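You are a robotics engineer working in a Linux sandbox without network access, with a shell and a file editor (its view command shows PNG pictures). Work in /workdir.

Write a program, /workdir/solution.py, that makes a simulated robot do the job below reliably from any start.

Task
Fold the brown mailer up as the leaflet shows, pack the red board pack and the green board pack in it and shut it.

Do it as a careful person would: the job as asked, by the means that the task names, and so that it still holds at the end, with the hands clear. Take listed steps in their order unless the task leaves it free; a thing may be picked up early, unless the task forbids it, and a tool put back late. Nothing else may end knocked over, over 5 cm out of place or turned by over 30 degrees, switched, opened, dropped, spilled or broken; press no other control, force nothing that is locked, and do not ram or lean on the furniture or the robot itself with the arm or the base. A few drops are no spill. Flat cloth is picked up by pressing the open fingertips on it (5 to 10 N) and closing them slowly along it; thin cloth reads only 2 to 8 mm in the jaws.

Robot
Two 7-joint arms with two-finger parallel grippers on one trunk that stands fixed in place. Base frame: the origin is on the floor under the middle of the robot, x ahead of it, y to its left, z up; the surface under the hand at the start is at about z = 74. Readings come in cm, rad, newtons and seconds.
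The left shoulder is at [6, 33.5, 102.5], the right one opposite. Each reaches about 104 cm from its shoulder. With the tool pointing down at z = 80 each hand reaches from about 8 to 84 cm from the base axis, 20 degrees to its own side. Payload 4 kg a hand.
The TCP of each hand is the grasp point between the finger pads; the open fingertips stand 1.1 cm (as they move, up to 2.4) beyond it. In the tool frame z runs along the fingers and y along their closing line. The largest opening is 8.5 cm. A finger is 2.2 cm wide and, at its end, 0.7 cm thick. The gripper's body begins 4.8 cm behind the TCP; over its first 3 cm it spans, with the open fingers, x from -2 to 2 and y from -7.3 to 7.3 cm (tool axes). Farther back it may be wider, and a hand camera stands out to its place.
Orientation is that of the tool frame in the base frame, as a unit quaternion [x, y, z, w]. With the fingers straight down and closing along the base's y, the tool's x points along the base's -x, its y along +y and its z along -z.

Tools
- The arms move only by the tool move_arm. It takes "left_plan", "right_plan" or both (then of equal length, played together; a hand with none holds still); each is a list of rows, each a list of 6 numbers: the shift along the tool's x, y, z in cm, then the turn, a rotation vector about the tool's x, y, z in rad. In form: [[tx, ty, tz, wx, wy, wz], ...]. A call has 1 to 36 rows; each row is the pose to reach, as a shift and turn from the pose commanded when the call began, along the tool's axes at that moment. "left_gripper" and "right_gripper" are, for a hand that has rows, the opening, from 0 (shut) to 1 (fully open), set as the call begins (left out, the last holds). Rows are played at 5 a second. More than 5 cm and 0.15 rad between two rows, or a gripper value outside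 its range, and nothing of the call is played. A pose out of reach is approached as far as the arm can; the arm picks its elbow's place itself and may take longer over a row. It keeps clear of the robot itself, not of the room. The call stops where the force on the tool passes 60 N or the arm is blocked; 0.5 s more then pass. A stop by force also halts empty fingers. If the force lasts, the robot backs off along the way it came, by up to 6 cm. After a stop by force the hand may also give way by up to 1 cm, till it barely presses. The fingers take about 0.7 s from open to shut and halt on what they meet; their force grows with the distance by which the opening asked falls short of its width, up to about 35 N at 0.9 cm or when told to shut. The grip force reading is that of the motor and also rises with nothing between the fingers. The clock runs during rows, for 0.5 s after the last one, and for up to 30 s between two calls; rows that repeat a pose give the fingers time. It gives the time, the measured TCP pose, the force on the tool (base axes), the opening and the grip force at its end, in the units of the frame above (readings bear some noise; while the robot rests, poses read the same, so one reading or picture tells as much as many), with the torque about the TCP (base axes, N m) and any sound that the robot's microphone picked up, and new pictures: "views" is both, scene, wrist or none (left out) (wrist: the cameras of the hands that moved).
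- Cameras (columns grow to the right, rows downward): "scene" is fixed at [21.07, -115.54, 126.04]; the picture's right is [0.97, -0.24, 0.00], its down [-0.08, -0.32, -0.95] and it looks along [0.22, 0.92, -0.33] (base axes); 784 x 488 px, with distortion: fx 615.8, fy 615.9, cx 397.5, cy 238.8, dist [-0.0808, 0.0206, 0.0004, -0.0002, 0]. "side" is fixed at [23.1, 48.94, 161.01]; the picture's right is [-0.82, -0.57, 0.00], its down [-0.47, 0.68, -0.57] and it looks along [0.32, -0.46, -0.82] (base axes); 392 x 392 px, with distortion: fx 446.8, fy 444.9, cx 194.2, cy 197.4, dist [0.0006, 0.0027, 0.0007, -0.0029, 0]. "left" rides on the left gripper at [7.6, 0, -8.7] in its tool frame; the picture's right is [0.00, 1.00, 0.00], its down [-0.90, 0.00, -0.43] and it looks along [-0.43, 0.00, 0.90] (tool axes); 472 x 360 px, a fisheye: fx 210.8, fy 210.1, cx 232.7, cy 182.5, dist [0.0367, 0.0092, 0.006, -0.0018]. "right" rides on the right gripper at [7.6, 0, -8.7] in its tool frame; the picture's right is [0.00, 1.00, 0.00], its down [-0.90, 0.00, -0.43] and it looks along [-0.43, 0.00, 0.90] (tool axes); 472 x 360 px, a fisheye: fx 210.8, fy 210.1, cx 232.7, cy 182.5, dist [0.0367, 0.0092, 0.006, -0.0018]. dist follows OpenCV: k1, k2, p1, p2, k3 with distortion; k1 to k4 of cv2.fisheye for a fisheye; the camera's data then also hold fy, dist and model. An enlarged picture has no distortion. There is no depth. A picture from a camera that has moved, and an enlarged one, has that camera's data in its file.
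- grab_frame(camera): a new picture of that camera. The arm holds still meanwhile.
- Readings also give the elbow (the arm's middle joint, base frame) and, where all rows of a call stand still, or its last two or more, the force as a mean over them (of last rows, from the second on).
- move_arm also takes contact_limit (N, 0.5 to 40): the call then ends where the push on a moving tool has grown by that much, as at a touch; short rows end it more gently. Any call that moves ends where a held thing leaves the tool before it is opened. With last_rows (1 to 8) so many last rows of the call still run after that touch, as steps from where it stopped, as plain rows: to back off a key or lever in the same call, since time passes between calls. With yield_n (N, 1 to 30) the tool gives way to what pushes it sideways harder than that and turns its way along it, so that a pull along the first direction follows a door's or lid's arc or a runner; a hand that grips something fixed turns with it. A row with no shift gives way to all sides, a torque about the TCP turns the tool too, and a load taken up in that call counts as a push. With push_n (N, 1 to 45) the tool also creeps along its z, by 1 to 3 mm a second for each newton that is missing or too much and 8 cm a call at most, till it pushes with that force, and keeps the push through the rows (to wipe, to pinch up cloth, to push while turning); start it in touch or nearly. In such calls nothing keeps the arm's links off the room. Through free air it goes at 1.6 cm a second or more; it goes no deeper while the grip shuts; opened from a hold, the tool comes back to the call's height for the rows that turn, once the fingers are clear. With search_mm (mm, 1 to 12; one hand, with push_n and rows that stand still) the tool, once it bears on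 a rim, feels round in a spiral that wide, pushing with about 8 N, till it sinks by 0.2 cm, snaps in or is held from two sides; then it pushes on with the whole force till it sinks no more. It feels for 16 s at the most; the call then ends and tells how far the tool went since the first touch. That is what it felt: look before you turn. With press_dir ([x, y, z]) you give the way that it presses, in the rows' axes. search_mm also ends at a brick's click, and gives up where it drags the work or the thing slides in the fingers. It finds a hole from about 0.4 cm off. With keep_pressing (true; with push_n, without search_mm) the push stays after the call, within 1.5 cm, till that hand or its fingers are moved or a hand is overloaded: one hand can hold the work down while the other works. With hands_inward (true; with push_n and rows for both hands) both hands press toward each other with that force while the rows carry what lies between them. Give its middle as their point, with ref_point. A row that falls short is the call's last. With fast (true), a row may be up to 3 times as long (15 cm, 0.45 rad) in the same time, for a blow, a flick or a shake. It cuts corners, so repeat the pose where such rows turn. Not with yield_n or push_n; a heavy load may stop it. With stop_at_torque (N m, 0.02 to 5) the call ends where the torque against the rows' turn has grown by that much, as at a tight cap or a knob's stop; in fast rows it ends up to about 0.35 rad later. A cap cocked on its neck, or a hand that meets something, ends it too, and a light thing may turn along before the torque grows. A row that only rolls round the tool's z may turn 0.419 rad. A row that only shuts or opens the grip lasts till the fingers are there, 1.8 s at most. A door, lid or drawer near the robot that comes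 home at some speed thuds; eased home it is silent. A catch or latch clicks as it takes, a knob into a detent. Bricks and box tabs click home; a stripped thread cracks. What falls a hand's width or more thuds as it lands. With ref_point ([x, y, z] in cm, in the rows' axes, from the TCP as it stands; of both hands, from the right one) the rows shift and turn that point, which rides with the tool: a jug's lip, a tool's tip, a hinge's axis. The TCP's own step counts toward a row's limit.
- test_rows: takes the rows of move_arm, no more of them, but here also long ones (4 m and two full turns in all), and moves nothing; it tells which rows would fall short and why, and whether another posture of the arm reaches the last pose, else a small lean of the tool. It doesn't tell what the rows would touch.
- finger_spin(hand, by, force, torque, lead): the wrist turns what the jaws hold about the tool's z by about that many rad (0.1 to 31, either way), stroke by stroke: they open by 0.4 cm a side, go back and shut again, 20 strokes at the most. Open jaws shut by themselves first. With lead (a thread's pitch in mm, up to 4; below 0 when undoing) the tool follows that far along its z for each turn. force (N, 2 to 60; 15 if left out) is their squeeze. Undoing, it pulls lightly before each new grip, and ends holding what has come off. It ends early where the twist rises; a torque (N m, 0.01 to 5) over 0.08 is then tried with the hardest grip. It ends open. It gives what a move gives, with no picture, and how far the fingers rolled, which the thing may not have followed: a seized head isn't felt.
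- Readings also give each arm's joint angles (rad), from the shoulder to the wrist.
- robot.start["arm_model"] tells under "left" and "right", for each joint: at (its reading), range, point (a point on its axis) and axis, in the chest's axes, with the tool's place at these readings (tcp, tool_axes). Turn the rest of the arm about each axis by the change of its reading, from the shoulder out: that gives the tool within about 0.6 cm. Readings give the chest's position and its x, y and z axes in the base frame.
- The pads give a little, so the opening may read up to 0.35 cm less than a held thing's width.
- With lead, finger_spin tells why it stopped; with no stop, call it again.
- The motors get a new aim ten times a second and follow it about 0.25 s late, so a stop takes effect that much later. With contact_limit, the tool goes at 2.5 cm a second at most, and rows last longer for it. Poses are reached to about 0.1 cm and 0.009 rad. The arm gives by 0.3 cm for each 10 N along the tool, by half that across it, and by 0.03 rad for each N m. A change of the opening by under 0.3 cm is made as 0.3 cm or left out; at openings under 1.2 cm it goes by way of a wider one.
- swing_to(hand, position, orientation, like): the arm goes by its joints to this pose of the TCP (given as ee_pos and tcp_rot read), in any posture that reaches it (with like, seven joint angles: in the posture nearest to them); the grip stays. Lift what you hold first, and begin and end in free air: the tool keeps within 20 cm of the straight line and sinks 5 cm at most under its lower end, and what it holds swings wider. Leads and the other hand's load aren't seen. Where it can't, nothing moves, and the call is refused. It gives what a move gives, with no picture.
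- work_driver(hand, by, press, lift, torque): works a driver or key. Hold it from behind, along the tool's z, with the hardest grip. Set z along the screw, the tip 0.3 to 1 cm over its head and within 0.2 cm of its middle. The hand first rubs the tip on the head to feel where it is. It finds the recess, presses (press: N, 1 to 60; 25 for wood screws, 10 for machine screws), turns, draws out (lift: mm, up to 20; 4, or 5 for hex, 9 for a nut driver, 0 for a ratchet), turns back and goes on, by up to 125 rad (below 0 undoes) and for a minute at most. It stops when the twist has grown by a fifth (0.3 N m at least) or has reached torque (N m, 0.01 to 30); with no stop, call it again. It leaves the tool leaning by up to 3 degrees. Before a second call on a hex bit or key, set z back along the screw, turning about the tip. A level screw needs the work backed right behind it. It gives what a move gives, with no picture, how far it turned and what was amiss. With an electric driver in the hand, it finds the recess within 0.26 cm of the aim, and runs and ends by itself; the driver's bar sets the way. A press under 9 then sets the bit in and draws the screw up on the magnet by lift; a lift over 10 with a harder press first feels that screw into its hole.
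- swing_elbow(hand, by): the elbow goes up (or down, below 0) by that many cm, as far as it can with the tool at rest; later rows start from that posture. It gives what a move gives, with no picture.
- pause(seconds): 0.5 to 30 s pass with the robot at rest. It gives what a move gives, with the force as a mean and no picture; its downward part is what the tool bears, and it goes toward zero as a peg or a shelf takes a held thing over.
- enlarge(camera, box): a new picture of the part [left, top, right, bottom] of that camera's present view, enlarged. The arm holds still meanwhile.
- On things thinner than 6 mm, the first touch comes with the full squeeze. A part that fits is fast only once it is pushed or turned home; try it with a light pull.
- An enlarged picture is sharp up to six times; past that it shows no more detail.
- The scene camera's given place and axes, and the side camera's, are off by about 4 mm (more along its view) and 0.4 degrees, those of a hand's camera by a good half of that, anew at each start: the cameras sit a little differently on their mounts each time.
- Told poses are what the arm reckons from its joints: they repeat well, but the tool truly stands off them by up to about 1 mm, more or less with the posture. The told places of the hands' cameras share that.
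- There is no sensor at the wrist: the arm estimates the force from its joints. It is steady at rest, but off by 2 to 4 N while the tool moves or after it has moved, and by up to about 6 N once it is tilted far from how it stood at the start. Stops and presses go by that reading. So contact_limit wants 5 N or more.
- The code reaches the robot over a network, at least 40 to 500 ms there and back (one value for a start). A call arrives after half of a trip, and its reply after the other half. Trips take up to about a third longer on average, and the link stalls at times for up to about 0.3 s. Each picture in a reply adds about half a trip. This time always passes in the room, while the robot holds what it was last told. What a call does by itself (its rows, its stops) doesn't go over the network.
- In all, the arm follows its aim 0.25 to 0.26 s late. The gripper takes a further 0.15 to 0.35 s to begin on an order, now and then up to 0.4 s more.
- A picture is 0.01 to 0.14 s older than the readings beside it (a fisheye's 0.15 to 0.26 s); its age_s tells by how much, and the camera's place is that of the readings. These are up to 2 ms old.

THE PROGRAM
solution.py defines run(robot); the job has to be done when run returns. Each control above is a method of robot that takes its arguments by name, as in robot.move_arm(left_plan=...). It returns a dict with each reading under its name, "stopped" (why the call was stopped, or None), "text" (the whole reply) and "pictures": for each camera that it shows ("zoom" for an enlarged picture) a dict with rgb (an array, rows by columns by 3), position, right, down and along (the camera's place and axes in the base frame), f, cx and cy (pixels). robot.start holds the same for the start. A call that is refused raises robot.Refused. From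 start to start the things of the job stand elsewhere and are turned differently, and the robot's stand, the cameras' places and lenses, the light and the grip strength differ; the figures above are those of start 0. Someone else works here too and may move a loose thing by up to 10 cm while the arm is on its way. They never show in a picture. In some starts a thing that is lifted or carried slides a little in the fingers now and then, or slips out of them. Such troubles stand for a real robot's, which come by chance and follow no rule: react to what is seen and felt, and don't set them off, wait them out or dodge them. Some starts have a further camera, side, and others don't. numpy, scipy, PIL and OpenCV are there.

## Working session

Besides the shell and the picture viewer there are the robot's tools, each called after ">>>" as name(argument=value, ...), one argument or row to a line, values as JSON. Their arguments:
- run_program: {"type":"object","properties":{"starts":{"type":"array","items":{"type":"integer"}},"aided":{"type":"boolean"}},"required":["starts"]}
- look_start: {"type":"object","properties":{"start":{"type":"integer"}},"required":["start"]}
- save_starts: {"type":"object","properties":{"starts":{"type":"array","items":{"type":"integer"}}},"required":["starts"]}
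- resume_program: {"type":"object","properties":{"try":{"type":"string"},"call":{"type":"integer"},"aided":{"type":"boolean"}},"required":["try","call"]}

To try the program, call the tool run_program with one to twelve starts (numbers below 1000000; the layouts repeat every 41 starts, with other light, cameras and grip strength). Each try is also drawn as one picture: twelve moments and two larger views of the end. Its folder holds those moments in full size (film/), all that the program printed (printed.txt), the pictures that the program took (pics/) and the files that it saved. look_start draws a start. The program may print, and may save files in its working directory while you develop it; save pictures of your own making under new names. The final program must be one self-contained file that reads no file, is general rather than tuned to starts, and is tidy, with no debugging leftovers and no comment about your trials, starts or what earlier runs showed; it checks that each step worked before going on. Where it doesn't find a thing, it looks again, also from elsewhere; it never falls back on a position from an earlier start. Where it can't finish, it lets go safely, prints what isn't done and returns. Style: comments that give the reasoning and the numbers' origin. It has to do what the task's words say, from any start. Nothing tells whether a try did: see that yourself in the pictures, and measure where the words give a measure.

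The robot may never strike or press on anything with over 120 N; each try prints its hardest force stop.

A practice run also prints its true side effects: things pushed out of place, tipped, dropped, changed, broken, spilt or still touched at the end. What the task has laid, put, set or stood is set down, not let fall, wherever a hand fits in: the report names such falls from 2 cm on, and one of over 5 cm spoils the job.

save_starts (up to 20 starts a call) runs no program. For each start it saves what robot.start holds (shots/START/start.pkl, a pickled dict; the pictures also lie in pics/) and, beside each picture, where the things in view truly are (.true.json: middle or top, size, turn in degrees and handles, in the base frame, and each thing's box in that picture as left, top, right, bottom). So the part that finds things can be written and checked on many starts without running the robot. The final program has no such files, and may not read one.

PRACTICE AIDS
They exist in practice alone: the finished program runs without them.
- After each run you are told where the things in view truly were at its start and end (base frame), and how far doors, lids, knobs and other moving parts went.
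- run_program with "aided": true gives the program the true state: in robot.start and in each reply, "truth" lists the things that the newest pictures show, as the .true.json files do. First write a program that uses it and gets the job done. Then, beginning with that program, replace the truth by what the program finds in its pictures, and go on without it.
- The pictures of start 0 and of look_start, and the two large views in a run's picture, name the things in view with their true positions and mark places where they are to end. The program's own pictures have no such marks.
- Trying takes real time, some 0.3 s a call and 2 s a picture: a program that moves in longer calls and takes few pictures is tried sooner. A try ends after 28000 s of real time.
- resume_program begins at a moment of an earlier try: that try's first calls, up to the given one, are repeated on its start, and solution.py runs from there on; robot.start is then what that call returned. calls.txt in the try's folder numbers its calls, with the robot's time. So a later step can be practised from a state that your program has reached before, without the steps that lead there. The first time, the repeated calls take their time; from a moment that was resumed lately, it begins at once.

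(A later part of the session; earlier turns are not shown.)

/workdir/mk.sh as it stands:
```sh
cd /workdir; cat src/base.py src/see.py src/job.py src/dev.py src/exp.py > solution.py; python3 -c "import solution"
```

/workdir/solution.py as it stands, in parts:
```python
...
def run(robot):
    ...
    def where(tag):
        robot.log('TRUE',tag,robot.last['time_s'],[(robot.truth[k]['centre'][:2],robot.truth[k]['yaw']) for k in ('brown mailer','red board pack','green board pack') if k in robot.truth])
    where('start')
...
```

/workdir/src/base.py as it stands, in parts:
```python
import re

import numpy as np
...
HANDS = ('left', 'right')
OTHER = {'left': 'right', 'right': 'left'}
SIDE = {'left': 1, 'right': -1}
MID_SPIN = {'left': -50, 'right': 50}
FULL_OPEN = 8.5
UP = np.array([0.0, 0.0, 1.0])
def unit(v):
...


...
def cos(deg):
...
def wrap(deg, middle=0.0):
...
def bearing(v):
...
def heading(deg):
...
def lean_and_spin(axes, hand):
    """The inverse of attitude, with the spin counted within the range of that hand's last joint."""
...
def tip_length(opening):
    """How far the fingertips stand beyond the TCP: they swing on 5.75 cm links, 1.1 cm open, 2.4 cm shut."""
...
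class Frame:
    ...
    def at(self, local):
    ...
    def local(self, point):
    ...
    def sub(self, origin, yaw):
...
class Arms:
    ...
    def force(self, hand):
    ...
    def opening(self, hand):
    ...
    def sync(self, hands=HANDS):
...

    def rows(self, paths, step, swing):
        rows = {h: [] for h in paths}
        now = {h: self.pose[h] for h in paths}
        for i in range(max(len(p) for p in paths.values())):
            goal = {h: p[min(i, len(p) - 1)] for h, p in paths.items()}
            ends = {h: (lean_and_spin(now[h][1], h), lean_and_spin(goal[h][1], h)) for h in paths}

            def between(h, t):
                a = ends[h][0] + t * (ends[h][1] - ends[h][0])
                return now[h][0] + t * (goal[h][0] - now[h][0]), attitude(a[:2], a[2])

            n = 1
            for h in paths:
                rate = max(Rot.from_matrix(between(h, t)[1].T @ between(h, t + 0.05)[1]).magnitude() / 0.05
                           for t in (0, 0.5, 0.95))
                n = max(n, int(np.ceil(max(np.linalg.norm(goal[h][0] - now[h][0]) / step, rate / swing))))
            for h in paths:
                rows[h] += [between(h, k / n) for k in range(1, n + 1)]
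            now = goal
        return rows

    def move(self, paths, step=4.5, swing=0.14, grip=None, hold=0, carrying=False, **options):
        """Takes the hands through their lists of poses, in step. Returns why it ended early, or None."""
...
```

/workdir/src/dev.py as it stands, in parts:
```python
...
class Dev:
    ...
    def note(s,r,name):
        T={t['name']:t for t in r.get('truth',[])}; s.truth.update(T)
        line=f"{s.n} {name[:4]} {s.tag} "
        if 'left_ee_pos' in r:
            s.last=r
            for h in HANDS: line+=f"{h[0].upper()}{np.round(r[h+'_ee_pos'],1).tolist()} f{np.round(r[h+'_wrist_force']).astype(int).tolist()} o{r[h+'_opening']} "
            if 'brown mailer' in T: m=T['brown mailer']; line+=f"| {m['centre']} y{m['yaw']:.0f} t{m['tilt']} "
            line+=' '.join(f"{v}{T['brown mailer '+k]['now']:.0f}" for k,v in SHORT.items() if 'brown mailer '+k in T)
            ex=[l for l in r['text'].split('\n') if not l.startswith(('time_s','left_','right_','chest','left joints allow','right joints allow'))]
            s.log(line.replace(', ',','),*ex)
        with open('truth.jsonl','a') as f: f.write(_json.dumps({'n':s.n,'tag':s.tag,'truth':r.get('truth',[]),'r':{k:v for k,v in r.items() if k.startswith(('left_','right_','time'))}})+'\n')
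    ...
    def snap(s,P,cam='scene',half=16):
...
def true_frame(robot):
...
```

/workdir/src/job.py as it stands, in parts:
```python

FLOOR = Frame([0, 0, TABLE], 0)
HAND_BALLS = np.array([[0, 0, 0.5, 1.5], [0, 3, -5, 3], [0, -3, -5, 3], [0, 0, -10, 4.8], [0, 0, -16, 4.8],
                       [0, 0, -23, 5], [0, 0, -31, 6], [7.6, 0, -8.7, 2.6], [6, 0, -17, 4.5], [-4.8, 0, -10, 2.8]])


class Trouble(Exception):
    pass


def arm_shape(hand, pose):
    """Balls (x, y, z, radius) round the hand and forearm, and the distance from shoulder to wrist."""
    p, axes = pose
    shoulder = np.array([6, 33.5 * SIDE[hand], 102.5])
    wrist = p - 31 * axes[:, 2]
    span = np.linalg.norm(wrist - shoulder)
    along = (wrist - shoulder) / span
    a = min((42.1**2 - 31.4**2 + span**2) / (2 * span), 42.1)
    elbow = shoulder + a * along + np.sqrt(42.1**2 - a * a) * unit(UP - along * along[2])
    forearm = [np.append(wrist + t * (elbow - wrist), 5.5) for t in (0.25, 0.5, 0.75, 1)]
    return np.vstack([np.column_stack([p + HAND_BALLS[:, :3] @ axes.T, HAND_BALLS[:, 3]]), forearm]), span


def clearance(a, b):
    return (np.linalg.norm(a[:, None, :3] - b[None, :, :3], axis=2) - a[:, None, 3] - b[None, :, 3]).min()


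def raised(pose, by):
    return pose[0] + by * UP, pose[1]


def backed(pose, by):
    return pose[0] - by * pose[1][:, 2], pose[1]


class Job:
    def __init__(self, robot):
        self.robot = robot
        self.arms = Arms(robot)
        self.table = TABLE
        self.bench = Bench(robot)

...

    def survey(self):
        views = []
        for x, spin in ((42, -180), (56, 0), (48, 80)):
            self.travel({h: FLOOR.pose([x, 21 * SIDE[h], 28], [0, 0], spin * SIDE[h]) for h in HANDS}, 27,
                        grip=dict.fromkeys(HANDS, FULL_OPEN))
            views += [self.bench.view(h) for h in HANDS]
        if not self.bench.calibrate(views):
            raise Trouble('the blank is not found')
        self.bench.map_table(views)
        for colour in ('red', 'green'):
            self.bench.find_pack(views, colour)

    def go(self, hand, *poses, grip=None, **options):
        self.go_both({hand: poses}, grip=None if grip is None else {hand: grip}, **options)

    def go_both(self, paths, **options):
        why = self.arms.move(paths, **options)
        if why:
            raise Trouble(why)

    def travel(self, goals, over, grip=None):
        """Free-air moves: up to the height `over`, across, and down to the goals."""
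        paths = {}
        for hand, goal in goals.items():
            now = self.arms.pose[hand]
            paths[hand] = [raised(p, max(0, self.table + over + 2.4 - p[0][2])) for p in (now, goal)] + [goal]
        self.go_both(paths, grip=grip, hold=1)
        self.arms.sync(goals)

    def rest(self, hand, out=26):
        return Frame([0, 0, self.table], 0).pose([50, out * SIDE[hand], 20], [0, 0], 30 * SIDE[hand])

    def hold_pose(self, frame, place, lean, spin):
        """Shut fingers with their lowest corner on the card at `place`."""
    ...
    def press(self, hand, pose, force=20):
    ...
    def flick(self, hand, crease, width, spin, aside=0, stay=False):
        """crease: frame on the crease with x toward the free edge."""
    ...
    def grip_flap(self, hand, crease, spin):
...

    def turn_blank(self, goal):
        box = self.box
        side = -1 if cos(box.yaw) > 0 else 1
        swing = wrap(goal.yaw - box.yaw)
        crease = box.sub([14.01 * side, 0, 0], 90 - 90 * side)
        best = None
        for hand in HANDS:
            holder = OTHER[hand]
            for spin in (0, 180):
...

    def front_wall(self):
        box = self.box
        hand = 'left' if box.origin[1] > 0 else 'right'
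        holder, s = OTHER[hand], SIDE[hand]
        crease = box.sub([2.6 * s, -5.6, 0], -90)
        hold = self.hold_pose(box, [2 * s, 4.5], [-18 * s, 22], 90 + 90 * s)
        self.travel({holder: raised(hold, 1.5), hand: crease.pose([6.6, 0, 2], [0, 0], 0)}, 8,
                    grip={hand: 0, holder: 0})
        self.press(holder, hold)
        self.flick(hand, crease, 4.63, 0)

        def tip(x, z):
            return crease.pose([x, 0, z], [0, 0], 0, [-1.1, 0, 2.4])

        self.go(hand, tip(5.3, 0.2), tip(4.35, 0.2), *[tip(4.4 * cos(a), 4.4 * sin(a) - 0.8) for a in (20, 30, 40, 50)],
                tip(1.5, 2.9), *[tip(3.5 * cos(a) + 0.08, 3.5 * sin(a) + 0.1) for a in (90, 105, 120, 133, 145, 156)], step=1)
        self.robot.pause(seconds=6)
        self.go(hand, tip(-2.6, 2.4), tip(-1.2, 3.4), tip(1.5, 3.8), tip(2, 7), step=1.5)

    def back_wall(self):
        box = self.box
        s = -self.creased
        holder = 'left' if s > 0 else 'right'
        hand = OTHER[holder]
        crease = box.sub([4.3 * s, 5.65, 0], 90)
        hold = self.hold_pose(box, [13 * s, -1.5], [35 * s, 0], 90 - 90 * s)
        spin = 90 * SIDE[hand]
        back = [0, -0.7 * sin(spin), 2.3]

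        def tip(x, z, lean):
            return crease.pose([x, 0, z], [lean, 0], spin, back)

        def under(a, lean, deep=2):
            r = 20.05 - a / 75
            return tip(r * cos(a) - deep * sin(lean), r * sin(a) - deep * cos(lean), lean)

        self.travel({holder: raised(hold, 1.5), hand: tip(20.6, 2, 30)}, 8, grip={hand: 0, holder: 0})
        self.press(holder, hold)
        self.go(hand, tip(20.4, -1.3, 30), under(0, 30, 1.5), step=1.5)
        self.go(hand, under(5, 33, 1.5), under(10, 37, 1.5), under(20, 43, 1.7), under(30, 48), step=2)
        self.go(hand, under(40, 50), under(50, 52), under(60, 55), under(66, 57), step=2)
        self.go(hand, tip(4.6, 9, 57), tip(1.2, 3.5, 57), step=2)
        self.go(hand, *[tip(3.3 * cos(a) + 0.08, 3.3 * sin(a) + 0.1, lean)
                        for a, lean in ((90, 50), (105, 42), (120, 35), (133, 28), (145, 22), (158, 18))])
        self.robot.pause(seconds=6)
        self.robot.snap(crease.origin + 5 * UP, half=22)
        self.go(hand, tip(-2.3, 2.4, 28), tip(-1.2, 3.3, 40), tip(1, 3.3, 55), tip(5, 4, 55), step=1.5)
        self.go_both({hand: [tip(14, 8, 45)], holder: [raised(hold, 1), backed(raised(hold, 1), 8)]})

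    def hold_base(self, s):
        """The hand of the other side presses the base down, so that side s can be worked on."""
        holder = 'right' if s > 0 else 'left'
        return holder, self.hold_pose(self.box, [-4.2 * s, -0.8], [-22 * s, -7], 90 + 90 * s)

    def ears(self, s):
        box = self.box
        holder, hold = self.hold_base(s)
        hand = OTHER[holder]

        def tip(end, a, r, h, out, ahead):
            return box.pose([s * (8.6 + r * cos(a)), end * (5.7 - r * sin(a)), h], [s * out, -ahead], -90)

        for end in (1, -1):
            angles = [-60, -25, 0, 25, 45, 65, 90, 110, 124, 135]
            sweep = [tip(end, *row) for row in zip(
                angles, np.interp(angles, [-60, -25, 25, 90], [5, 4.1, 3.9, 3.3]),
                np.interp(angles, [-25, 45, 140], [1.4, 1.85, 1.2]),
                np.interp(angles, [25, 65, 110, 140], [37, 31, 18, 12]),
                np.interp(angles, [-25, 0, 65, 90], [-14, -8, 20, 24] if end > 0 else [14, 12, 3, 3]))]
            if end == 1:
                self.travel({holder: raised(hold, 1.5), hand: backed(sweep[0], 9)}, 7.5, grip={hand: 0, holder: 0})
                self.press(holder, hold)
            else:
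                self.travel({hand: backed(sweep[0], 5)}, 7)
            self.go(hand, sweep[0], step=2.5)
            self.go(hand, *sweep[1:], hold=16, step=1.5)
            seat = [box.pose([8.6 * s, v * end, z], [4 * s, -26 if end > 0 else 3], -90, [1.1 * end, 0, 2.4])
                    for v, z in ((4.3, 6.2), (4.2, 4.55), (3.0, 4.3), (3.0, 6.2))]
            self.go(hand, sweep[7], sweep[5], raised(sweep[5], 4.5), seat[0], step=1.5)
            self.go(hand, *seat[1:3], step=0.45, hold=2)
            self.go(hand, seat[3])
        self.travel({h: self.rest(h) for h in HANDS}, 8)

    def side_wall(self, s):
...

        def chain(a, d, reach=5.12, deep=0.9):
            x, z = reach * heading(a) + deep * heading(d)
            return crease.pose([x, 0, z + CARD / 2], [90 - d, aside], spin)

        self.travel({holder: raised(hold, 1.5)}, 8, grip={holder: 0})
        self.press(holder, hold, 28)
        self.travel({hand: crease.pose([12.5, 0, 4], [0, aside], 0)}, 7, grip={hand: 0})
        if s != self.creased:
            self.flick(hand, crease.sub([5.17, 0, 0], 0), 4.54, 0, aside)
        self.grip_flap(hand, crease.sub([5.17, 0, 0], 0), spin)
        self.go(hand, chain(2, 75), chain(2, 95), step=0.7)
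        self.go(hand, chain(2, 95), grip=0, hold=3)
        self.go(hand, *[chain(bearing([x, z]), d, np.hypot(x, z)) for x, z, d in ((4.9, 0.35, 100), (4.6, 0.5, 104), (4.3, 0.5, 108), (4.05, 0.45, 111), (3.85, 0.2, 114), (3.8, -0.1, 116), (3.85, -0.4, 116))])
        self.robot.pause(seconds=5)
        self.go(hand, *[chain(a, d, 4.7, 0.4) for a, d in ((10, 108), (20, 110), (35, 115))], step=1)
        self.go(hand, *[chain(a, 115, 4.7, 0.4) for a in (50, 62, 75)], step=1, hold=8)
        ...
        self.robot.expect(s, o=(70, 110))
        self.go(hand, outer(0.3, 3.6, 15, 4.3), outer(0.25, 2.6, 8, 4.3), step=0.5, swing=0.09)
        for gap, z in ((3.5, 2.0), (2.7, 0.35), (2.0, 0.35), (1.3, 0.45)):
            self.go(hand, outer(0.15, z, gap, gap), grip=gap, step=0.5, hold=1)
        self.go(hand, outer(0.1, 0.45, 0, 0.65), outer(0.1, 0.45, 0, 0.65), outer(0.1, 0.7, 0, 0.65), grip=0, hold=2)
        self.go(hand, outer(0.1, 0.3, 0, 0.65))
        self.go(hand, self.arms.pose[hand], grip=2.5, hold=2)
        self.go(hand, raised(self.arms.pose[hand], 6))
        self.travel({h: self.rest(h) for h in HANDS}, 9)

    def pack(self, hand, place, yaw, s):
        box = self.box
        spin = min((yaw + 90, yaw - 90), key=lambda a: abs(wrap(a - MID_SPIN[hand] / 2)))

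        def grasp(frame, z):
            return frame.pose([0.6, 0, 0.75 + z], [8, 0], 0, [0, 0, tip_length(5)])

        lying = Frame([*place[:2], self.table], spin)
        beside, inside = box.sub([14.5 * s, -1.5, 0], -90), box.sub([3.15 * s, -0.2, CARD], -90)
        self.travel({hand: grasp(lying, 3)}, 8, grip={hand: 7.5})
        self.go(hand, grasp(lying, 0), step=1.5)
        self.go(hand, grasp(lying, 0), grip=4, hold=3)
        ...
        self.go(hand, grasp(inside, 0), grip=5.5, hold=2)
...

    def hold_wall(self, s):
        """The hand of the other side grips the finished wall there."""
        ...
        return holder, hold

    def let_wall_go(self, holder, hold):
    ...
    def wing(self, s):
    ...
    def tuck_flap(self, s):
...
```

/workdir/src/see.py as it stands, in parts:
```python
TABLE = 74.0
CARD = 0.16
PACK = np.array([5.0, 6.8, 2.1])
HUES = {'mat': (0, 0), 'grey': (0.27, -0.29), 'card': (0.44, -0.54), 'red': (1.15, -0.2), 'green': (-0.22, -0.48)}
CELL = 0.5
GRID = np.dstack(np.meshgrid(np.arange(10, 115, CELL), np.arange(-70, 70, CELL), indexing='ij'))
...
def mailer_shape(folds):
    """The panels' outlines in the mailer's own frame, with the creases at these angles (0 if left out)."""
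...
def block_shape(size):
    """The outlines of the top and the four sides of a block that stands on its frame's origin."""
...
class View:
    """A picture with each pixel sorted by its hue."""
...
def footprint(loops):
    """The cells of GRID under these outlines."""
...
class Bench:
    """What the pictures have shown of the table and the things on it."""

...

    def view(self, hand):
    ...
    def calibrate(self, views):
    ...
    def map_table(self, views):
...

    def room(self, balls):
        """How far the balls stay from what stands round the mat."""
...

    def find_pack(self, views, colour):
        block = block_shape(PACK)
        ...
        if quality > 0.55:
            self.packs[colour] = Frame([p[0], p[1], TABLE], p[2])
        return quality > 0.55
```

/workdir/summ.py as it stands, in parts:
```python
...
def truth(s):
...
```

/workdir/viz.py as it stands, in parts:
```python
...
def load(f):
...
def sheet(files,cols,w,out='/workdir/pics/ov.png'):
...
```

```bash
cd /workdir && python3 - <<'E'
import re
s=open('src/base.py').read()
s=s.replace("MID_SPIN = {'left': -50, 'right': 50}","MID_SPIN = {'left': -30, 'right': 30}")
s=s.replace("SIDE = {'left': 1, 'right': -1}\n","SIDE = {'left': 1, 'right': -1}\nHAND_AT = {1: 'left', -1: 'right'}\n")
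open('src/base.py','w').write(s)

s=open('src/job.py').read()
def swap(name,new,until):
    global s
    a=s.index(name); b=s.index(until,a+5) if until else len(s)
    s=s[:a]+new+s[b:]

swap("FLOOR = ",'''FLOOR = Frame([0, 0, TABLE], 0)
PIVOT = np.array([0, 5.5, 0])
REACH = 71.5
PACK_LEAN = 15
HAND_BALLS = np.array([[0, 0.4, 1, 1.2], [0, -0.4, 1, 1.2], [0, 3, -5, 3], [0, -3, -5, 3], [0, 0, -10, 4.8],
                       [0, 0, -16, 4.8], [0, 0, -23, 5], [0, 0, -31, 6], [7.6, 0, -8.7, 2.6], [6, 0, -17, 4.5],
                       [-4.8, 0, -10, 2.8]])


class Trouble(Exception):
    pass


def arm_shape(hand, pose, opening=0):
    """Balls (x, y, z, radius) round the hand and forearm."""
    p, axes = pose
    balls = HAND_BALLS.copy()
    balls[:4, 1] += opening * np.array([0.5, -0.5, 0.15, -0.15])
    wrist = p - 31 * axes[:, 2]
    span = np.linalg.norm(wrist - shoulder(hand))
    along = (wrist - shoulder(hand)) / span
    a = min((42.1**2 - 31.4**2 + span**2) / (2 * span), 42.1)
    elbow = shoulder(hand) + a * along + np.sqrt(42.1**2 - a * a) * unit(UP - along * along[2])
    forearm = [np.append(wrist + t * (elbow - wrist), 5.5) for t in (0.25, 0.5, 0.75, 1)]
    return np.vstack([np.column_stack([p + balls[:, :3] @ axes.T, balls[:, 3]]), forearm])


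def shoulder(hand):
    return np.array([6, 33.5 * SIDE[hand], 102.5])


def ease(hand, pose):
    """How far the pose lies within the arm's range, in cm; 10 degrees of the last joint count as one."""
    arm = pose[0] - 31 * pose[1][:, 2] - shoulder(hand)
    spin = lean_and_spin(pose[1], hand)[2]
    return min(REACH - np.linalg.norm(arm), (160 - max(abs(spin - bearing(arm)), abs(spin - MID_SPIN[hand]))) / 10)


''',"def clearance")

swap("    def survey(self):",'''    def survey(self):
        stops = [{h: FLOOR.pose([x, 22 * SIDE[h], 28], [0, 0], spin * SIDE[h]) for h in HANDS}
                 for x, spin in ((42, -160), (56, -20), (48, 90))]
        for hand in sorted(HANDS, key=lambda h: abs(self.arms.pose[h][0][1])):
            self.arms.swing(hand, stops[0][hand], [10, 12, -10, 95, 3, 74, 140])
        views = []
        for stop in stops:
            self.travel(stop, 27, grip=dict.fromkeys(HANDS, FULL_OPEN))
            views += [self.bench.view(h) for h in HANDS]
        if not self.bench.calibrate(views):
            raise Trouble('the blank is not found')
        self.bench.map_table(views)
        for colour in PACKS:
            if not self.bench.find_pack(views, colour):
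                raise Trouble(f'the {colour} pack is not found')
        self.travel({h: self.rest(h) for h in HANDS}, 20)

    def look(self):
        paths = {}
        for hand, s in SIDE.items():
            now = self.arms.pose[hand]
            x, y = min(self.box.origin[0] + 5, 60), self.box.origin[1] / 2
            paths[hand] = [raised(now, max(0, TABLE + 11 - now[0][2])),
                           FLOOR.pose([np.clip(now[0][0], 32, 60), y + 23 * s, 21], [0, 0], 30 * s),
                           FLOOR.pose([x, y + 8.6 * s, 23], 15 * heading(55 * s), 55 * s)]
        self.go_both({h: path[:2] for h, path in paths.items()})
        self.go_both({h: path[2:] for h, path in paths.items()}, grip=dict.fromkeys(HANDS, FULL_OPEN), hold=2)
        self.bench.update([self.bench.view(h) for h in HANDS])
        self.travel({h: self.rest(h) for h in HANDS}, 20)

''',"    def go(self")

swap("    def turn_blank(self, goal):",'''    def workplace(self):
        """How far ahead the base's middle is to lie."""
        edge, foot = self.bench.edge, self.bench.foot
        return np.clip(50, edge + 10.5, min(edge + 22.5, foot - 18))

    def at_workplace(self):
        x, y, _ = self.box.origin
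        return abs(x - self.workplace()) < 1.2 and abs(y) < 3 and abs(wrap(self.box.yaw - 90)) < 4

    def turning_path(self):
        """The blank's frames on its way to the workplace."""
        box = self.box
        swing = wrap(90 - box.yaw)
        yaws = box.yaw + np.linspace(0, swing, int(abs(swing) / 7) + 2)
        spots = [[max(self.workplace() - PIVOT[1], self.bench.edge + 5 + 10 * abs(cos(yaw))), 0, TABLE] for yaw in yaws]
        first = box.at(PIVOT)
        drawn = [min(first[0], spots[0][0]), first[1], TABLE]
        slide = [*np.linspace(first, drawn, 4, endpoint=False), *np.linspace(drawn, spots[0], 6, endpoint=False)]
        return [Frame(*stop).sub(-PIVOT, 0) for stop in [(spot, box.yaw) for spot in slide] + list(zip(spots, yaws))]

    def turn_blank(self):
        box, bench = self.box, self.bench
        side = max((1, -1), key=lambda s: (self.flap_is_up(s), -s * cos(box.yaw)))
        crease = max((box.sub([14.01 * side, v, 0], 90 - 90 * side) for v in (0, 3, -3)),
                     key=lambda crease: min(abs(crease.at([5, 0, 0])[0] - bench.edge), 1.2))
        frames = self.turning_path()

        def carried(grip_spin):
            p, axes = crease.pose([0.75, 0, 2.3], [22, 0], grip_spin)
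            return [(frame.at(box.local(p)), frame.axes @ box.axes.T @ axes) for frame in frames]

        plans = []
        for hand, holder in OTHER.items():
            spin = max((0, 180), key=lambda spin: ease(hand, crease.pose([5, 0, 0], [0, 0], spin)) - spin / 1000)
            work = crease.pose([5, 0, 0], [0, 0], spin)
            for grip_spin in (90, -90):
                path = list(itertools.takewhile(lambda pose: ease(hand, pose) > 0, carried(grip_spin)))
                if not path or min(ease(hand, work), ease(hand, crease.pose([7, 0, 4], [34, 0], grip_spin))) < -1:
                    continue
                balls = np.vstack([arm_shape(hand, work), arm_shape(hand, path[0], 4)])
                for toward, lean, off in itertools.product(range(90, 271, 15), (25, 35), range(-70, 71, 35)):
                    hold = self.hold_pose(crease, [-4.3, 0], lean * heading(toward), toward + off)
                    shape = arm_shape(holder, hold)
                    margin = min(clearance(balls, shape), ease(holder, hold), bench.room(shape[2:]), 5)
                    plans.append(((margin > 0.5, len(path), margin - 0.02 * lean), hand, spin, grip_spin, hold, path, (toward, lean, off)))
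        if not plans:
            raise Trouble('the blank is out of reach')
        score, hand, spin, grip_spin, hold, path, info = max(plans, key=lambda plan: plan[0])
        self.robot.log('PLAN', score, len(frames), hand, spin, grip_spin, info)
        holder = OTHER[hand]
        self.travel({holder: raised(hold, 1.5), hand: crease.pose([6.5, 0, 4], [0, 0], spin)}, 8,
                    grip={hand: 0, holder: 0})
        self.press(holder, hold)
        if not self.flap_is_up(side):
            self.flick(hand, crease, 4.54, spin)
        self.grip_flap(hand, crease, grip_spin)
        self.go(hand, path[0], step=0.8)
        self.pinch(hand)
        self.go(holder, raised(hold, 2), raised(hold, 10), self.rest(holder, 46))
        self.go(hand, *path, step=2.5, carrying=True)
        self.go(hand, path[-1], grip=3.5, hold=2)
        self.go(hand, backed(path[-1], 5))
        bench.box = frames[len(path) - 1]

    def flap_is_up(self, s):
        return self.bench.folds['top', s] + self.bench.folds['inner', s] > 16

    def pinch(self, hand):
        self.go(hand, self.arms.pose[hand], grip=0, hold=3)
        if not 0.08 < self.arms.opening(hand) < 0.45:
            raise Trouble('the card is not between the fingers')

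''',"    def front_wall(self):")

swap("    def pack(self, hand",'''    def pack_pose(self, pack, grasp, lift):
        """A grasp is the hand's turn against the pack and its lean about the closing line."""
        spin, lean = grasp
        return pack.sub([0, 0, 0], spin).pose([0.4, 0, 0.8 + lift], [lean, 0], 0, [0, 0, tip_length(5)])

    def choose_grasp(self, colour, grasps):
        pack = self.bench.packs[colour]
        hand = 'left' if pack.origin[1] > self.box.origin[1] / 2 else 'right'

        def margin(grasp):
            pose = self.pack_pose(pack, grasp, 0)
            return min(self.bench.room(arm_shape(hand, pose, 7.5), colour), ease(hand, pose), 1.5)

        def effort(grasp):
            return abs(wrap(pack.yaw + grasp[0])) / 300 + abs(grasp[1] - PACK_LEAN) / 100 + 0.8 * (grasp[0] % 180 == 0)

        grasp = max(grasps, key=lambda grasp: margin(grasp) - effort(grasp))
        return hand, grasp, margin(grasp)

    def take_pack(self, colour, hand, grasp):
        was = self.bench.packs[colour]
        width = PACK[int(grasp[0] % 180 == 0)]
        self.travel({hand: self.pack_pose(was, grasp, 4)}, 8, grip={hand: min(width + 2.5, FULL_OPEN)})
        found = self.bench.find_pack([self.bench.view(hand)], colour)
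        pack = self.bench.packs[colour]
        if not found or np.linalg.norm(pack.origin - was.origin) > 2 or abs(pack.yaw - was.yaw) > 15:
            raise Trouble(f'the {colour} pack is not where it was')
        self.go(hand, self.pack_pose(pack, grasp, 2.5), self.pack_pose(pack, grasp, 0), step=1.5)
        self.go(hand, self.pack_pose(pack, grasp, 0), grip=width - 1, hold=3)
        if abs(self.arms.opening(hand) - width) > 0.6:
            raise Trouble(f'the {colour} pack is not between the fingers')
        drawn = Frame([min(pack.origin[0], self.bench.foot - 7), *pack.origin[1:]], pack.yaw)
        self.go(hand, self.pack_pose(pack, grasp, 1.2), self.pack_pose(drawn, grasp, 1.2), step=2.5, carrying=True)

    def set_pack_down(self, hand, place, grasp):
        self.go(hand, *[self.pack_pose(place, grasp, z) for z in (0.6, 0.25, 0)], step=1.3, carrying=True)
        self.go(hand, self.arms.pose[hand], grip=self.arms.opening(hand) + 0.6, hold=2)
        self.go(hand, self.pack_pose(place, grasp, 2.5), step=1.5)

    def work_area(self):
        """The distance of each cell from where the blank and the low hands will pass."""
        frames = [self.box] if self.bench.folds['front'] > 30 or self.at_workplace() else self.turning_path()
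        lane = np.array([(-29, -4, 0), (29, -4, 0), (29, 3, 0), (-29, 3, 0)])
        loops = [frame.at(loop) for frame in frames for loop in mailer_shape({})]
        return ndimage.distance_transform_edt(1 - footprint(loops + [frames[0].at(lane), frames[-1].at(lane)])) * CELL

    def well_placed(self, colour):
        cell = tuple(np.round((self.bench.packs[colour].origin[:2] - GRID[0, 0]) / CELL).astype(int))
        return self.work_area()[cell] > 5 and self.choose_grasp(colour, PACKING_GRASPS)[2] > 1

    def park(self, colour):
        bench = self.bench
        hand, grasp, _ = self.choose_grasp(colour, list(itertools.product((90, -90, 0, 180), (15, 0, -15, 30, -30))))
        pack = bench.packs[colour]
        other = next(p for c, p in bench.packs.items() if c != colour)
        margin = np.min([self.work_area() - 6, ndimage.distance_transform_edt(bench.free) * CELL - 5,
                         bench.foot - 9 - GRID[..., 0], GRID[..., 0] - 32, SIDE[hand] * GRID[..., 1],
                         64 - np.linalg.norm(GRID - shoulder(hand)[:2], axis=2),
                         np.linalg.norm(GRID - other.origin[:2], axis=2) - 14], axis=0)
        score = np.minimum(margin, 0.5) - 0.02 * np.linalg.norm(GRID - pack.origin[:2], axis=2)
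        place = Frame([*GRID.reshape(-1, 2)[score.argmax()], TABLE], pack.yaw)
        self.robot.log('PARK', colour, hand, grasp, place.origin, margin.flat[score.argmax()])
        self.take_pack(colour, hand, grasp)
        self.go(hand, self.pack_pose(place, grasp, 1.2), step=2.5, carrying=True)
        self.set_pack_down(hand, place, grasp)
        bench.packs[colour] = place

    def packed(self, colour):
        corners = self.box.local(self.bench.packs[colour].at(block_shape(PACK)[0]))
        return (abs(corners[:, :2] - [0, 0.4]) < [7.2, 4.9]).all()

    def pack(self, colour):
        hand, grasp, _ = self.choose_grasp(colour, PACKING_GRASPS)
        s = SIDE[hand]

        def spot(u, v):
            return self.box.sub([u * s, v, CARD], -90 - grasp[0])

        self.take_pack(colour, hand, grasp)
        self.go(hand, *[self.pack_pose(spot(u, v), grasp, z) for u, v, z in (
            (16, -2.5, 1.2), (14, -2.5, 5.4), (3.3, -2.5, 5.4), (3.3, -0.9, 5.4), (3.3, -0.2, 2.5))], step=2.5, carrying=True)
        self.set_pack_down(hand, spot(3.3, -0.2), grasp)
        self.go(hand, self.pack_pose(spot(3.3, -1.5), grasp, 5.5), self.pack_pose(spot(4, -5), grasp, 9), step=2.5)
        self.bench.packs[colour] = spot(3.3, -0.2)

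''',"    def hold_wall(self")
s=s.replace("PACK_LEAN = 15\n","PACK_LEAN = 15\nPACKING_GRASPS = ((90, PACK_LEAN), (-90, PACK_LEAN))\n")
s=s.replace("        self.table = TABLE\n","").replace("Frame([0, 0, self.table], 0)","FLOOR").replace("self.table","TABLE")
s=s.replace("        s = -self.creased\n","        s = -1 if self.flap_is_up(1) else 1\n").replace("if s != self.creased:","if not self.flap_is_up(s):")
s=s.replace("        self.travel({h: self.rest(h) for h in HANDS}, 8)\n","").replace("        self.travel({h: self.rest(h) for h in HANDS}, 9)\n","")
s=s.replace("        self.robot.snap(crease.origin + 5 * UP, half=22)\n","")
s=s.replace("'left' if s > 0 else 'right'","HAND_AT[s]").replace("'right' if s > 0 else 'left'","HAND_AT[-s]")
s+='''
    def lid_flaps(self, s):
        holder, hold = self.hold_wall(s)
        if self.bench.folds['wing', s] < 80:
            self.wing(s)
        if s < 0 and self.bench.folds['tuck'] < 35:
            self.tuck_flap(s)
        self.let_wall_go(holder, hold)

    def retreat(self):
        """Lets go of whatever is held or pressed and draws both hands out the way they point."""
        arms = self.arms
        arms.sync()
        for hand in sorted(HANDS, key=lambda h: arms.force(h)[2]):
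            if arms.pose[hand][0][2] < TABLE + 22:
                arms.move({hand: [arms.pose[hand]]}, grip={hand: arms.opening(hand) + 0.8}, hold=2)
                arms.move({hand: [backed(arms.pose[hand], 6)]}, step=1.5)

    def achieve(self, what, done, act, *args):
        for attempt in range(TRIES):
            if done(*args):
                return
            self.robot.tag = act.__name__[:6]
            try:
                act(*args)
            except Trouble as trouble:
                self.robot.log('TROUBLE', what, trouble)
                self.retreat()
            self.robot.tag = 'look'
            self.look()
        if not done(*args):
            raise Trouble(what)

    def work(self):
        folds = self.bench.folds
        if folds['front'] < 30:
            for colour in PACKS:
                self.achieve('parking', self.well_placed, self.park, colour)
            self.achieve('turning', self.at_workplace, self.turn_blank)
        self.achieve('front wall', lambda: folds['front'] > 72, self.front_wall)
        self.achieve('back wall', lambda: folds['back'] > 72, self.back_wall)
        for s in (-1, 1):
            self.achieve('ears', lambda s: min(folds['back ear', s], folds['front ear', s]) > 70, self.ears, s)
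        for s in (1, -1):
            self.achieve('side', lambda s: folds['outer', s] > 80 and folds['inner', s] > 75, self.side_wall, s)
        for s in (1, -1):
            self.achieve('flaps', lambda s: folds['wing', s] >= 80 and (s > 0 or folds['tuck'] >= 35), self.lid_flaps, s)
        for colour in PACKS:
            self.achieve('packing', self.packed, self.pack, colour)
        self.achieve('shutting', lambda s: folds['lid'] > 85, self.close, 1)
'''
s=s.replace("REACH = 71.5\n","REACH = 71.5\nTRIES = 2\n")
open('src/job.py','w').write(s)

s=open('src/base.py').read()
s=s.replace("import re\n","import itertools\nimport re\n")
s=s.replace("    def rows(self, paths","""    def swing(self, hand, pose, joints):
        self.last = self.robot.swing_to(hand=hand, position=pose[0].tolist(), like=np.radians(joints).tolist(),
                                        orientation=Rot.from_matrix(pose[1]).as_quat().tolist())
        self.sync([hand])

    def rows(self, paths""")
open('src/base.py','w').write(s)

s=open('src/see.py').read()
s=s.replace("PACK = np.array","PACKS = ('red', 'green')\nPACK = np.array")
swap("    def room(self, balls):",'''    def room(self, balls, taken=None):
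        """How far the balls stay from what stands round the mat, from the raised card and from the other packs."""
        tops = np.dstack([GRID, TABLE + self.heights])[::3, ::3].reshape(-1, 3)
        tops = np.vstack([tops, self.box.at(np.vstack(mailer_shape(self.folds)))]
                         + [pack.at(block_shape(PACK)[0]) for colour, pack in self.packs.items() if colour != taken])
        tops = tops[tops[:, 2] > TABLE + 0.8]
        level = np.linalg.norm(balls[:, None, :2] - tops[:, :2], axis=2)
        return (np.hypot(level, np.maximum(balls[:, 2:3] - tops[:, 2], 0)) - balls[:, 3:]).min()

''',"    def find_pack")
s=s.replace("            self.packs[colour] = Frame([p[0], p[1], TABLE], p[2])\n","            was = self.packs[colour].yaw if colour in self.packs else 0\n            self.packs[colour] = Frame([p[0], p[1], TABLE], wrap(2 * p[2], 2 * was) / 2)\n")
open('src/see.py','w').write(s)

s=open('src/dev.py').read()
s+='''
TRUE_NAMES={'front':'front wall','back':'back wall','lid':'lid','tuck':'tuck flap'}
for _s,_n in ((1,'right'),(-1,'left')):
    for _k,_v in (('back ear','back ear'),('front ear','front ear'),('outer','outer wall'),('top','wall top'),('inner','inner wall'),('wing','lid wing')): TRUE_NAMES[_k,_s]=_n+' '+_v
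def set_truth(B):
    robot=B.robot; B.box=true_frame(robot)
    for k,n in TRUE_NAMES.items():
        if 'brown mailer '+n in robot.truth: B.folds[k]=robot.truth['brown mailer '+n]['now']
    for c in PACKS:
        t=robot.truth.get(c+' board pack')
        if t: B.packs[c]=Frame([*t['centre'][:2],74],t['yaw'])
def save_state(B):
    import pickle
    d={k:v for k,v in B.__dict__.items() if k!='robot'}; d['box']=(B.box.origin,B.box.yaw); d['packs']={c:(p.origin,p.yaw) for c,p in B.packs.items()}
    pickle.dump(d,open(f'state{B.robot.n:03d}.pkl','wb'))
'''
open('src/dev.py','w').write(s)
E
cat > /tmp/plan.py <<'E'
# offline dry run of the layout logic on the saved starts (true table from the start pictures)
import sys,time,pickle; sys.path.insert(0,'/workdir')
from solution import *
import solution as S
from summ import truth
from viz import sheet
class Stop(Exception): pass
class R:
    def __init__(s,st): s.start=st; s.out=[]
    def log(s,*a):
        if a[0] in('PLAN','PARK'): print('   ',*[np.round(x,1).tolist() if isinstance(x,(np.ndarray,float,tuple)) else x for x in a])
ims=[]
for s in (map(int,sys.argv[1:]) if len(sys.argv)>1 else range(20)):
    st=pickle.load(open(f'/workdir/shots/{s}/start.pkl','rb')); T=truth(s)
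    J=Job(R(st)); B=J.bench; t=T['brown mailer']; B.box=Frame([*t['centre'][:2],74],t['yaw'])
    for c in PACKS: t=T[c+' board pack']; B.packs[c]=Frame([*t['centre'][:2],74],t['yaw'])
    B.map_table([View(k,c) for k,c in st['pictures'].items()])
    print(s,B.edge,B.foot,J.workplace(),B.box.origin[:2],B.box.yaw)
    im=np.zeros(GRID.shape[:2]+(3,),np.uint8); im[B.free]=(60,90,160); im[...,0]+=(B.heights*5).astype(np.uint8); im[J.work_area()==0]//=2; im[footprint([B.box.at(l) for l in mailer_shape({})])>0]=(190,140,90)
    def go(paths,**k):
        for h,P in paths.items():
            e=min(ease(h,p) for p in P); J.arms.pose[h]=P[-1]
            if e<0: print('    EASE',h,round(e,1))
    J.go_both=go; J.arms.sync=lambda *a:None; J.press=J.flick=J.pinch=lambda *a:None; J.arms.opening=lambda h:J.w; B.view=lambda h:None; B.find_pack=lambda *a:True
    tp=J.take_pack
    def take(c,h,g): J.w=PACK[int(g[0]%180==0)]; tp(c,h,g)
    J.take_pack=take
    for c,col in zip(PACKS,((255,0,0),(0,255,0))):
        im[footprint([B.packs[c].at(block_shape(PACK)[0])])>0]=col
        if not J.well_placed(c):
            J.park(c); im[footprint([B.packs[c].at(block_shape(PACK)[0])])>0]=255
            if not J.well_placed(c): print('    STILL BAD',J.choose_grasp(c,PACKING_GRASPS))
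    t0=time.time()
    try: J.turn_blank()
    except Trouble as e: print('    TROUBLE',e)
    im=np.ascontiguousarray(im[::-1,::-1]); cv2.putText(im,str(s),(3,15),0,0.5,(255,255,0)); ims.append(im)
print(time.time()-t0); sheet(ims,5,280)
E
sh mk.sh && python3 /tmp/plan.py
```

```text
0 34.0 78.0 50.0 [47.8 -4.2] -96.0
    PARK red left [-90, 15] [40.5, 27.5, 74.0] 0.5
    PARK green right [90, 15] [58.5, -34.0, 74.0] 0.5
    EASE right -0.5
    PLAN [0.0, 23.0, -0.7] 36 right 180 90 [150, 35, 35]
1 44.0 87.0 54.5 [64.9 -6.5] 79.0
    PARK red left [90, -15] [69.5, 28.5, 74.0] 0.0
    PARK green right [-90, 15] [62.5, -42.0, 74.0] 0.5
    EASE right -1.3
    PLAN [0.0, 13.0, -0.7] 13 right 180 90 [210, 35, -35]
2 29.0 73.0 50.0 [44.7 13.1] 21.0
    PARK green right [-90, 15] [61.0, -21.0, 74.0] 0.5
    PLAN [0.0, 21.0, -0.7] 21 right 180 90 [150, 35, 35]
    EASE left -3.5
3 29.0 75.5 50.0 [44.7 15.9] 128.0
    PARK green right [-90, 15] [60.5, -27.0, 74.0] 0.5
    PLAN [0.0, 17.0, -0.7] 17 left 180 -90 [150, 35, 35]
    EASE left -2.5
4 38.6 78.5 50.0 [54.8 -3.5] -48.0
    PARK red left [-90, 15] [50.0, 35.5, 74.0] 0.5
    EASE left -0.3
    PLAN [0.0, 29.0, -1.7] 31 right 180 -90 [240, 35, -35]
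    EASE right -1.1
    EASE right -0.0
5 34.0 80.0 50.0 [59.5  0.7] 69.0
    PLAN [0.0, 15.0, -0.7] 15 right 180 90 [150, 35, 35]
    EASE left -0.2
    EASE right -0.7
    EASE left -0.5
6 43.5 85.0 54.0 [58.7  3.6] -169.0
    PLAN [0.0, 24.0, -0.7] 26 left 180 90 [150, 35, 35]
    EASE right -0.5
    EASE left -0.2
    EASE left -0.1
7 39.0 83.5 50.0 [57.5 12.3] -146.0
    PARK red left [90, 0] [69.5, 33.5, 74.0] 0.5
    EASE left -1.6
    STILL BAD ('left', (90, 15), np.float64(-0.4141660401994187))
    PARK green right [-90, 15] [60.5, -26.5, 74.0] 0.5
    PLAN [0.0, 27.0, -1.0] 29 left 180 90 [135, 35, 35]
    EASE right -0.2
    EASE right -0.5
    EASE left -0.1
8 38.5 83.0 50.0 [58.7 16.3] -160.0
    PARK green right [90, 15] [60.5, -26.5, 74.0] 0.5
    PLAN [0.0, 25.0, -1.0] 27 left 180 90 [135, 35, 35]
    EASE right -0.1
    EASE left -3.2
    EASE right -0.4
    EASE left -0.0
9 39.0 79.625 50.0 [60.8  1.3] 173.0
    PARK green right [-90, 15] [51.0, -35.5, 74.0] 0.5
    EASE right -0.8
    PLAN [0.0, 23.0, -0.7] 23 left 180 -90 [150, 35, 35]
    EASE left -0.1
10 34.0 78.5 50.0 [50.3 -2.5] -121.0
    PARK red left [90, 15] [40.5, 27.5, 74.0] 0.5
    EASE left -0.7
    PARK green right [90, 15] [68.5, -28.0, 74.0] 0.5
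    EASE right -1.0
    PLAN [0.0, 30.0, -0.7] 33 right 180 -90 [150, 35, 35]
    EASE right -0.3
11 33.5 75.1 50.0 [51.9 -0.8] -69.0
    PARK red left [90, 15] [39.0, 32.5, 74.0] 0.5
    PARK green right [90, 15] [65.5, -34.0, 74.0] 0.5
    EASE right -0.8
    PLAN [0.0, 31.0, -0.7] 34 left 180 90 [150, 35, 35]
    EASE left -0.1
12 44.0 89.5 54.5 [60.6 -3.5] -80.0
    PARK red left [90, 15] [64.5, 31.5, 74.0] 0.5
    EASE left -0.4
    PARK green right [-90, 0] [69.0, -38.5, 74.0] 0.8
    EASE right -0.9
    STILL BAD ('right', (-90, 15), np.float64(-0.5760959009755027))
    PLAN [0.0, 24.0, -0.7] 36 left 180 -90 [150, 35, 35]
13 43.5 86.5 54.0 [61.  15.8] -55.0
    PARK red left [90, 15] [65.0, 43.0, 74.0] 0.5
    EASE left -2.7
    PARK green right [-90, 15] [68.5, -25.5, 74.0] 0.8
    EASE right -4.9
    PLAN [0.0, 27.0, -0.7] 32 left 180 90 [150, 35, 35]
    EASE left -0.4
    EASE left -0.5
    EASE left -0.2
14 39.0 84.5 50.0 [68.2 10.6] 47.0
    PARK red left [-90, -15] [69.0, 35.5, 74.0] 0.7
    EASE left -1.4
    STILL BAD ('left', (-90, 15), np.float64(-0.01215513221046649))
    PARK green right [-90, 15] [64.0, -19.0, 74.0] 0.5
    PLAN [0.0, 18.0, -0.7] 18 right 180 90 [210, 35, -35]
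15 39.0 81.0 50.0 [ 56.7 -10.8] -3.0
    PARK red left [-90, 15] [68.0, 22.0, 74.0] 0.5
    PLAN [0.0, 25.0, -0.7] 25 right 180 90 [210, 35, -35]
    EASE right -1.6
16 39.0 84.5 50.0 [56.7  0.8] 36.0
    PARK red left [90, 15] [51.5, 35.5, 74.0] 0.5
    EASE left -0.8
    PARK green right [90, -15] [68.5, -22.5, 74.0] 0.5
    EASE right -0.4
    STILL BAD ('right', (90, 15), np.float64(-0.7120022103126047))
    PLAN [0.0, 19.0, -0.7] 19 right 180 90 [150, 35, 35]
    EASE left -0.2
    EASE left -0.4
17 43.5 85.5 54.0 [60.1 -7. ] 160.0
    PARK red left [90, 15] [64.5, 29.0, 74.0] 0.5
    PLAN [0.0, 22.0, -0.7] 22 left 180 -90 [150, 35, 35]
    EASE right -1.4
18 24.0 66.0 46.5 [48.7 -4.5] 59.0
    PARK red left [90, 15] [37.0, 27.5, 74.0] 0.5
    PARK green right [-90, 15] [56.5, -31.5, 74.0] 0.5
    EASE right -0.2
    PLAN [0.0, 16.0, -0.7] 16 right 180 90 [210, 35, -35]
19 34.0 76.5 50.0 [61.5  2.2] 102.0
    PARK red left [90, 15] [66.5, 30.0, 74.0] 0.5
    EASE left -6.4
    PARK green right [90, 15] [56.5, -35.0, 74.0] 0.5
    EASE right -0.6
    PLAN [0.0, 13.0, -0.7] 13 left 180 -90 [150, 35, 35]
0.31673359870910645
```

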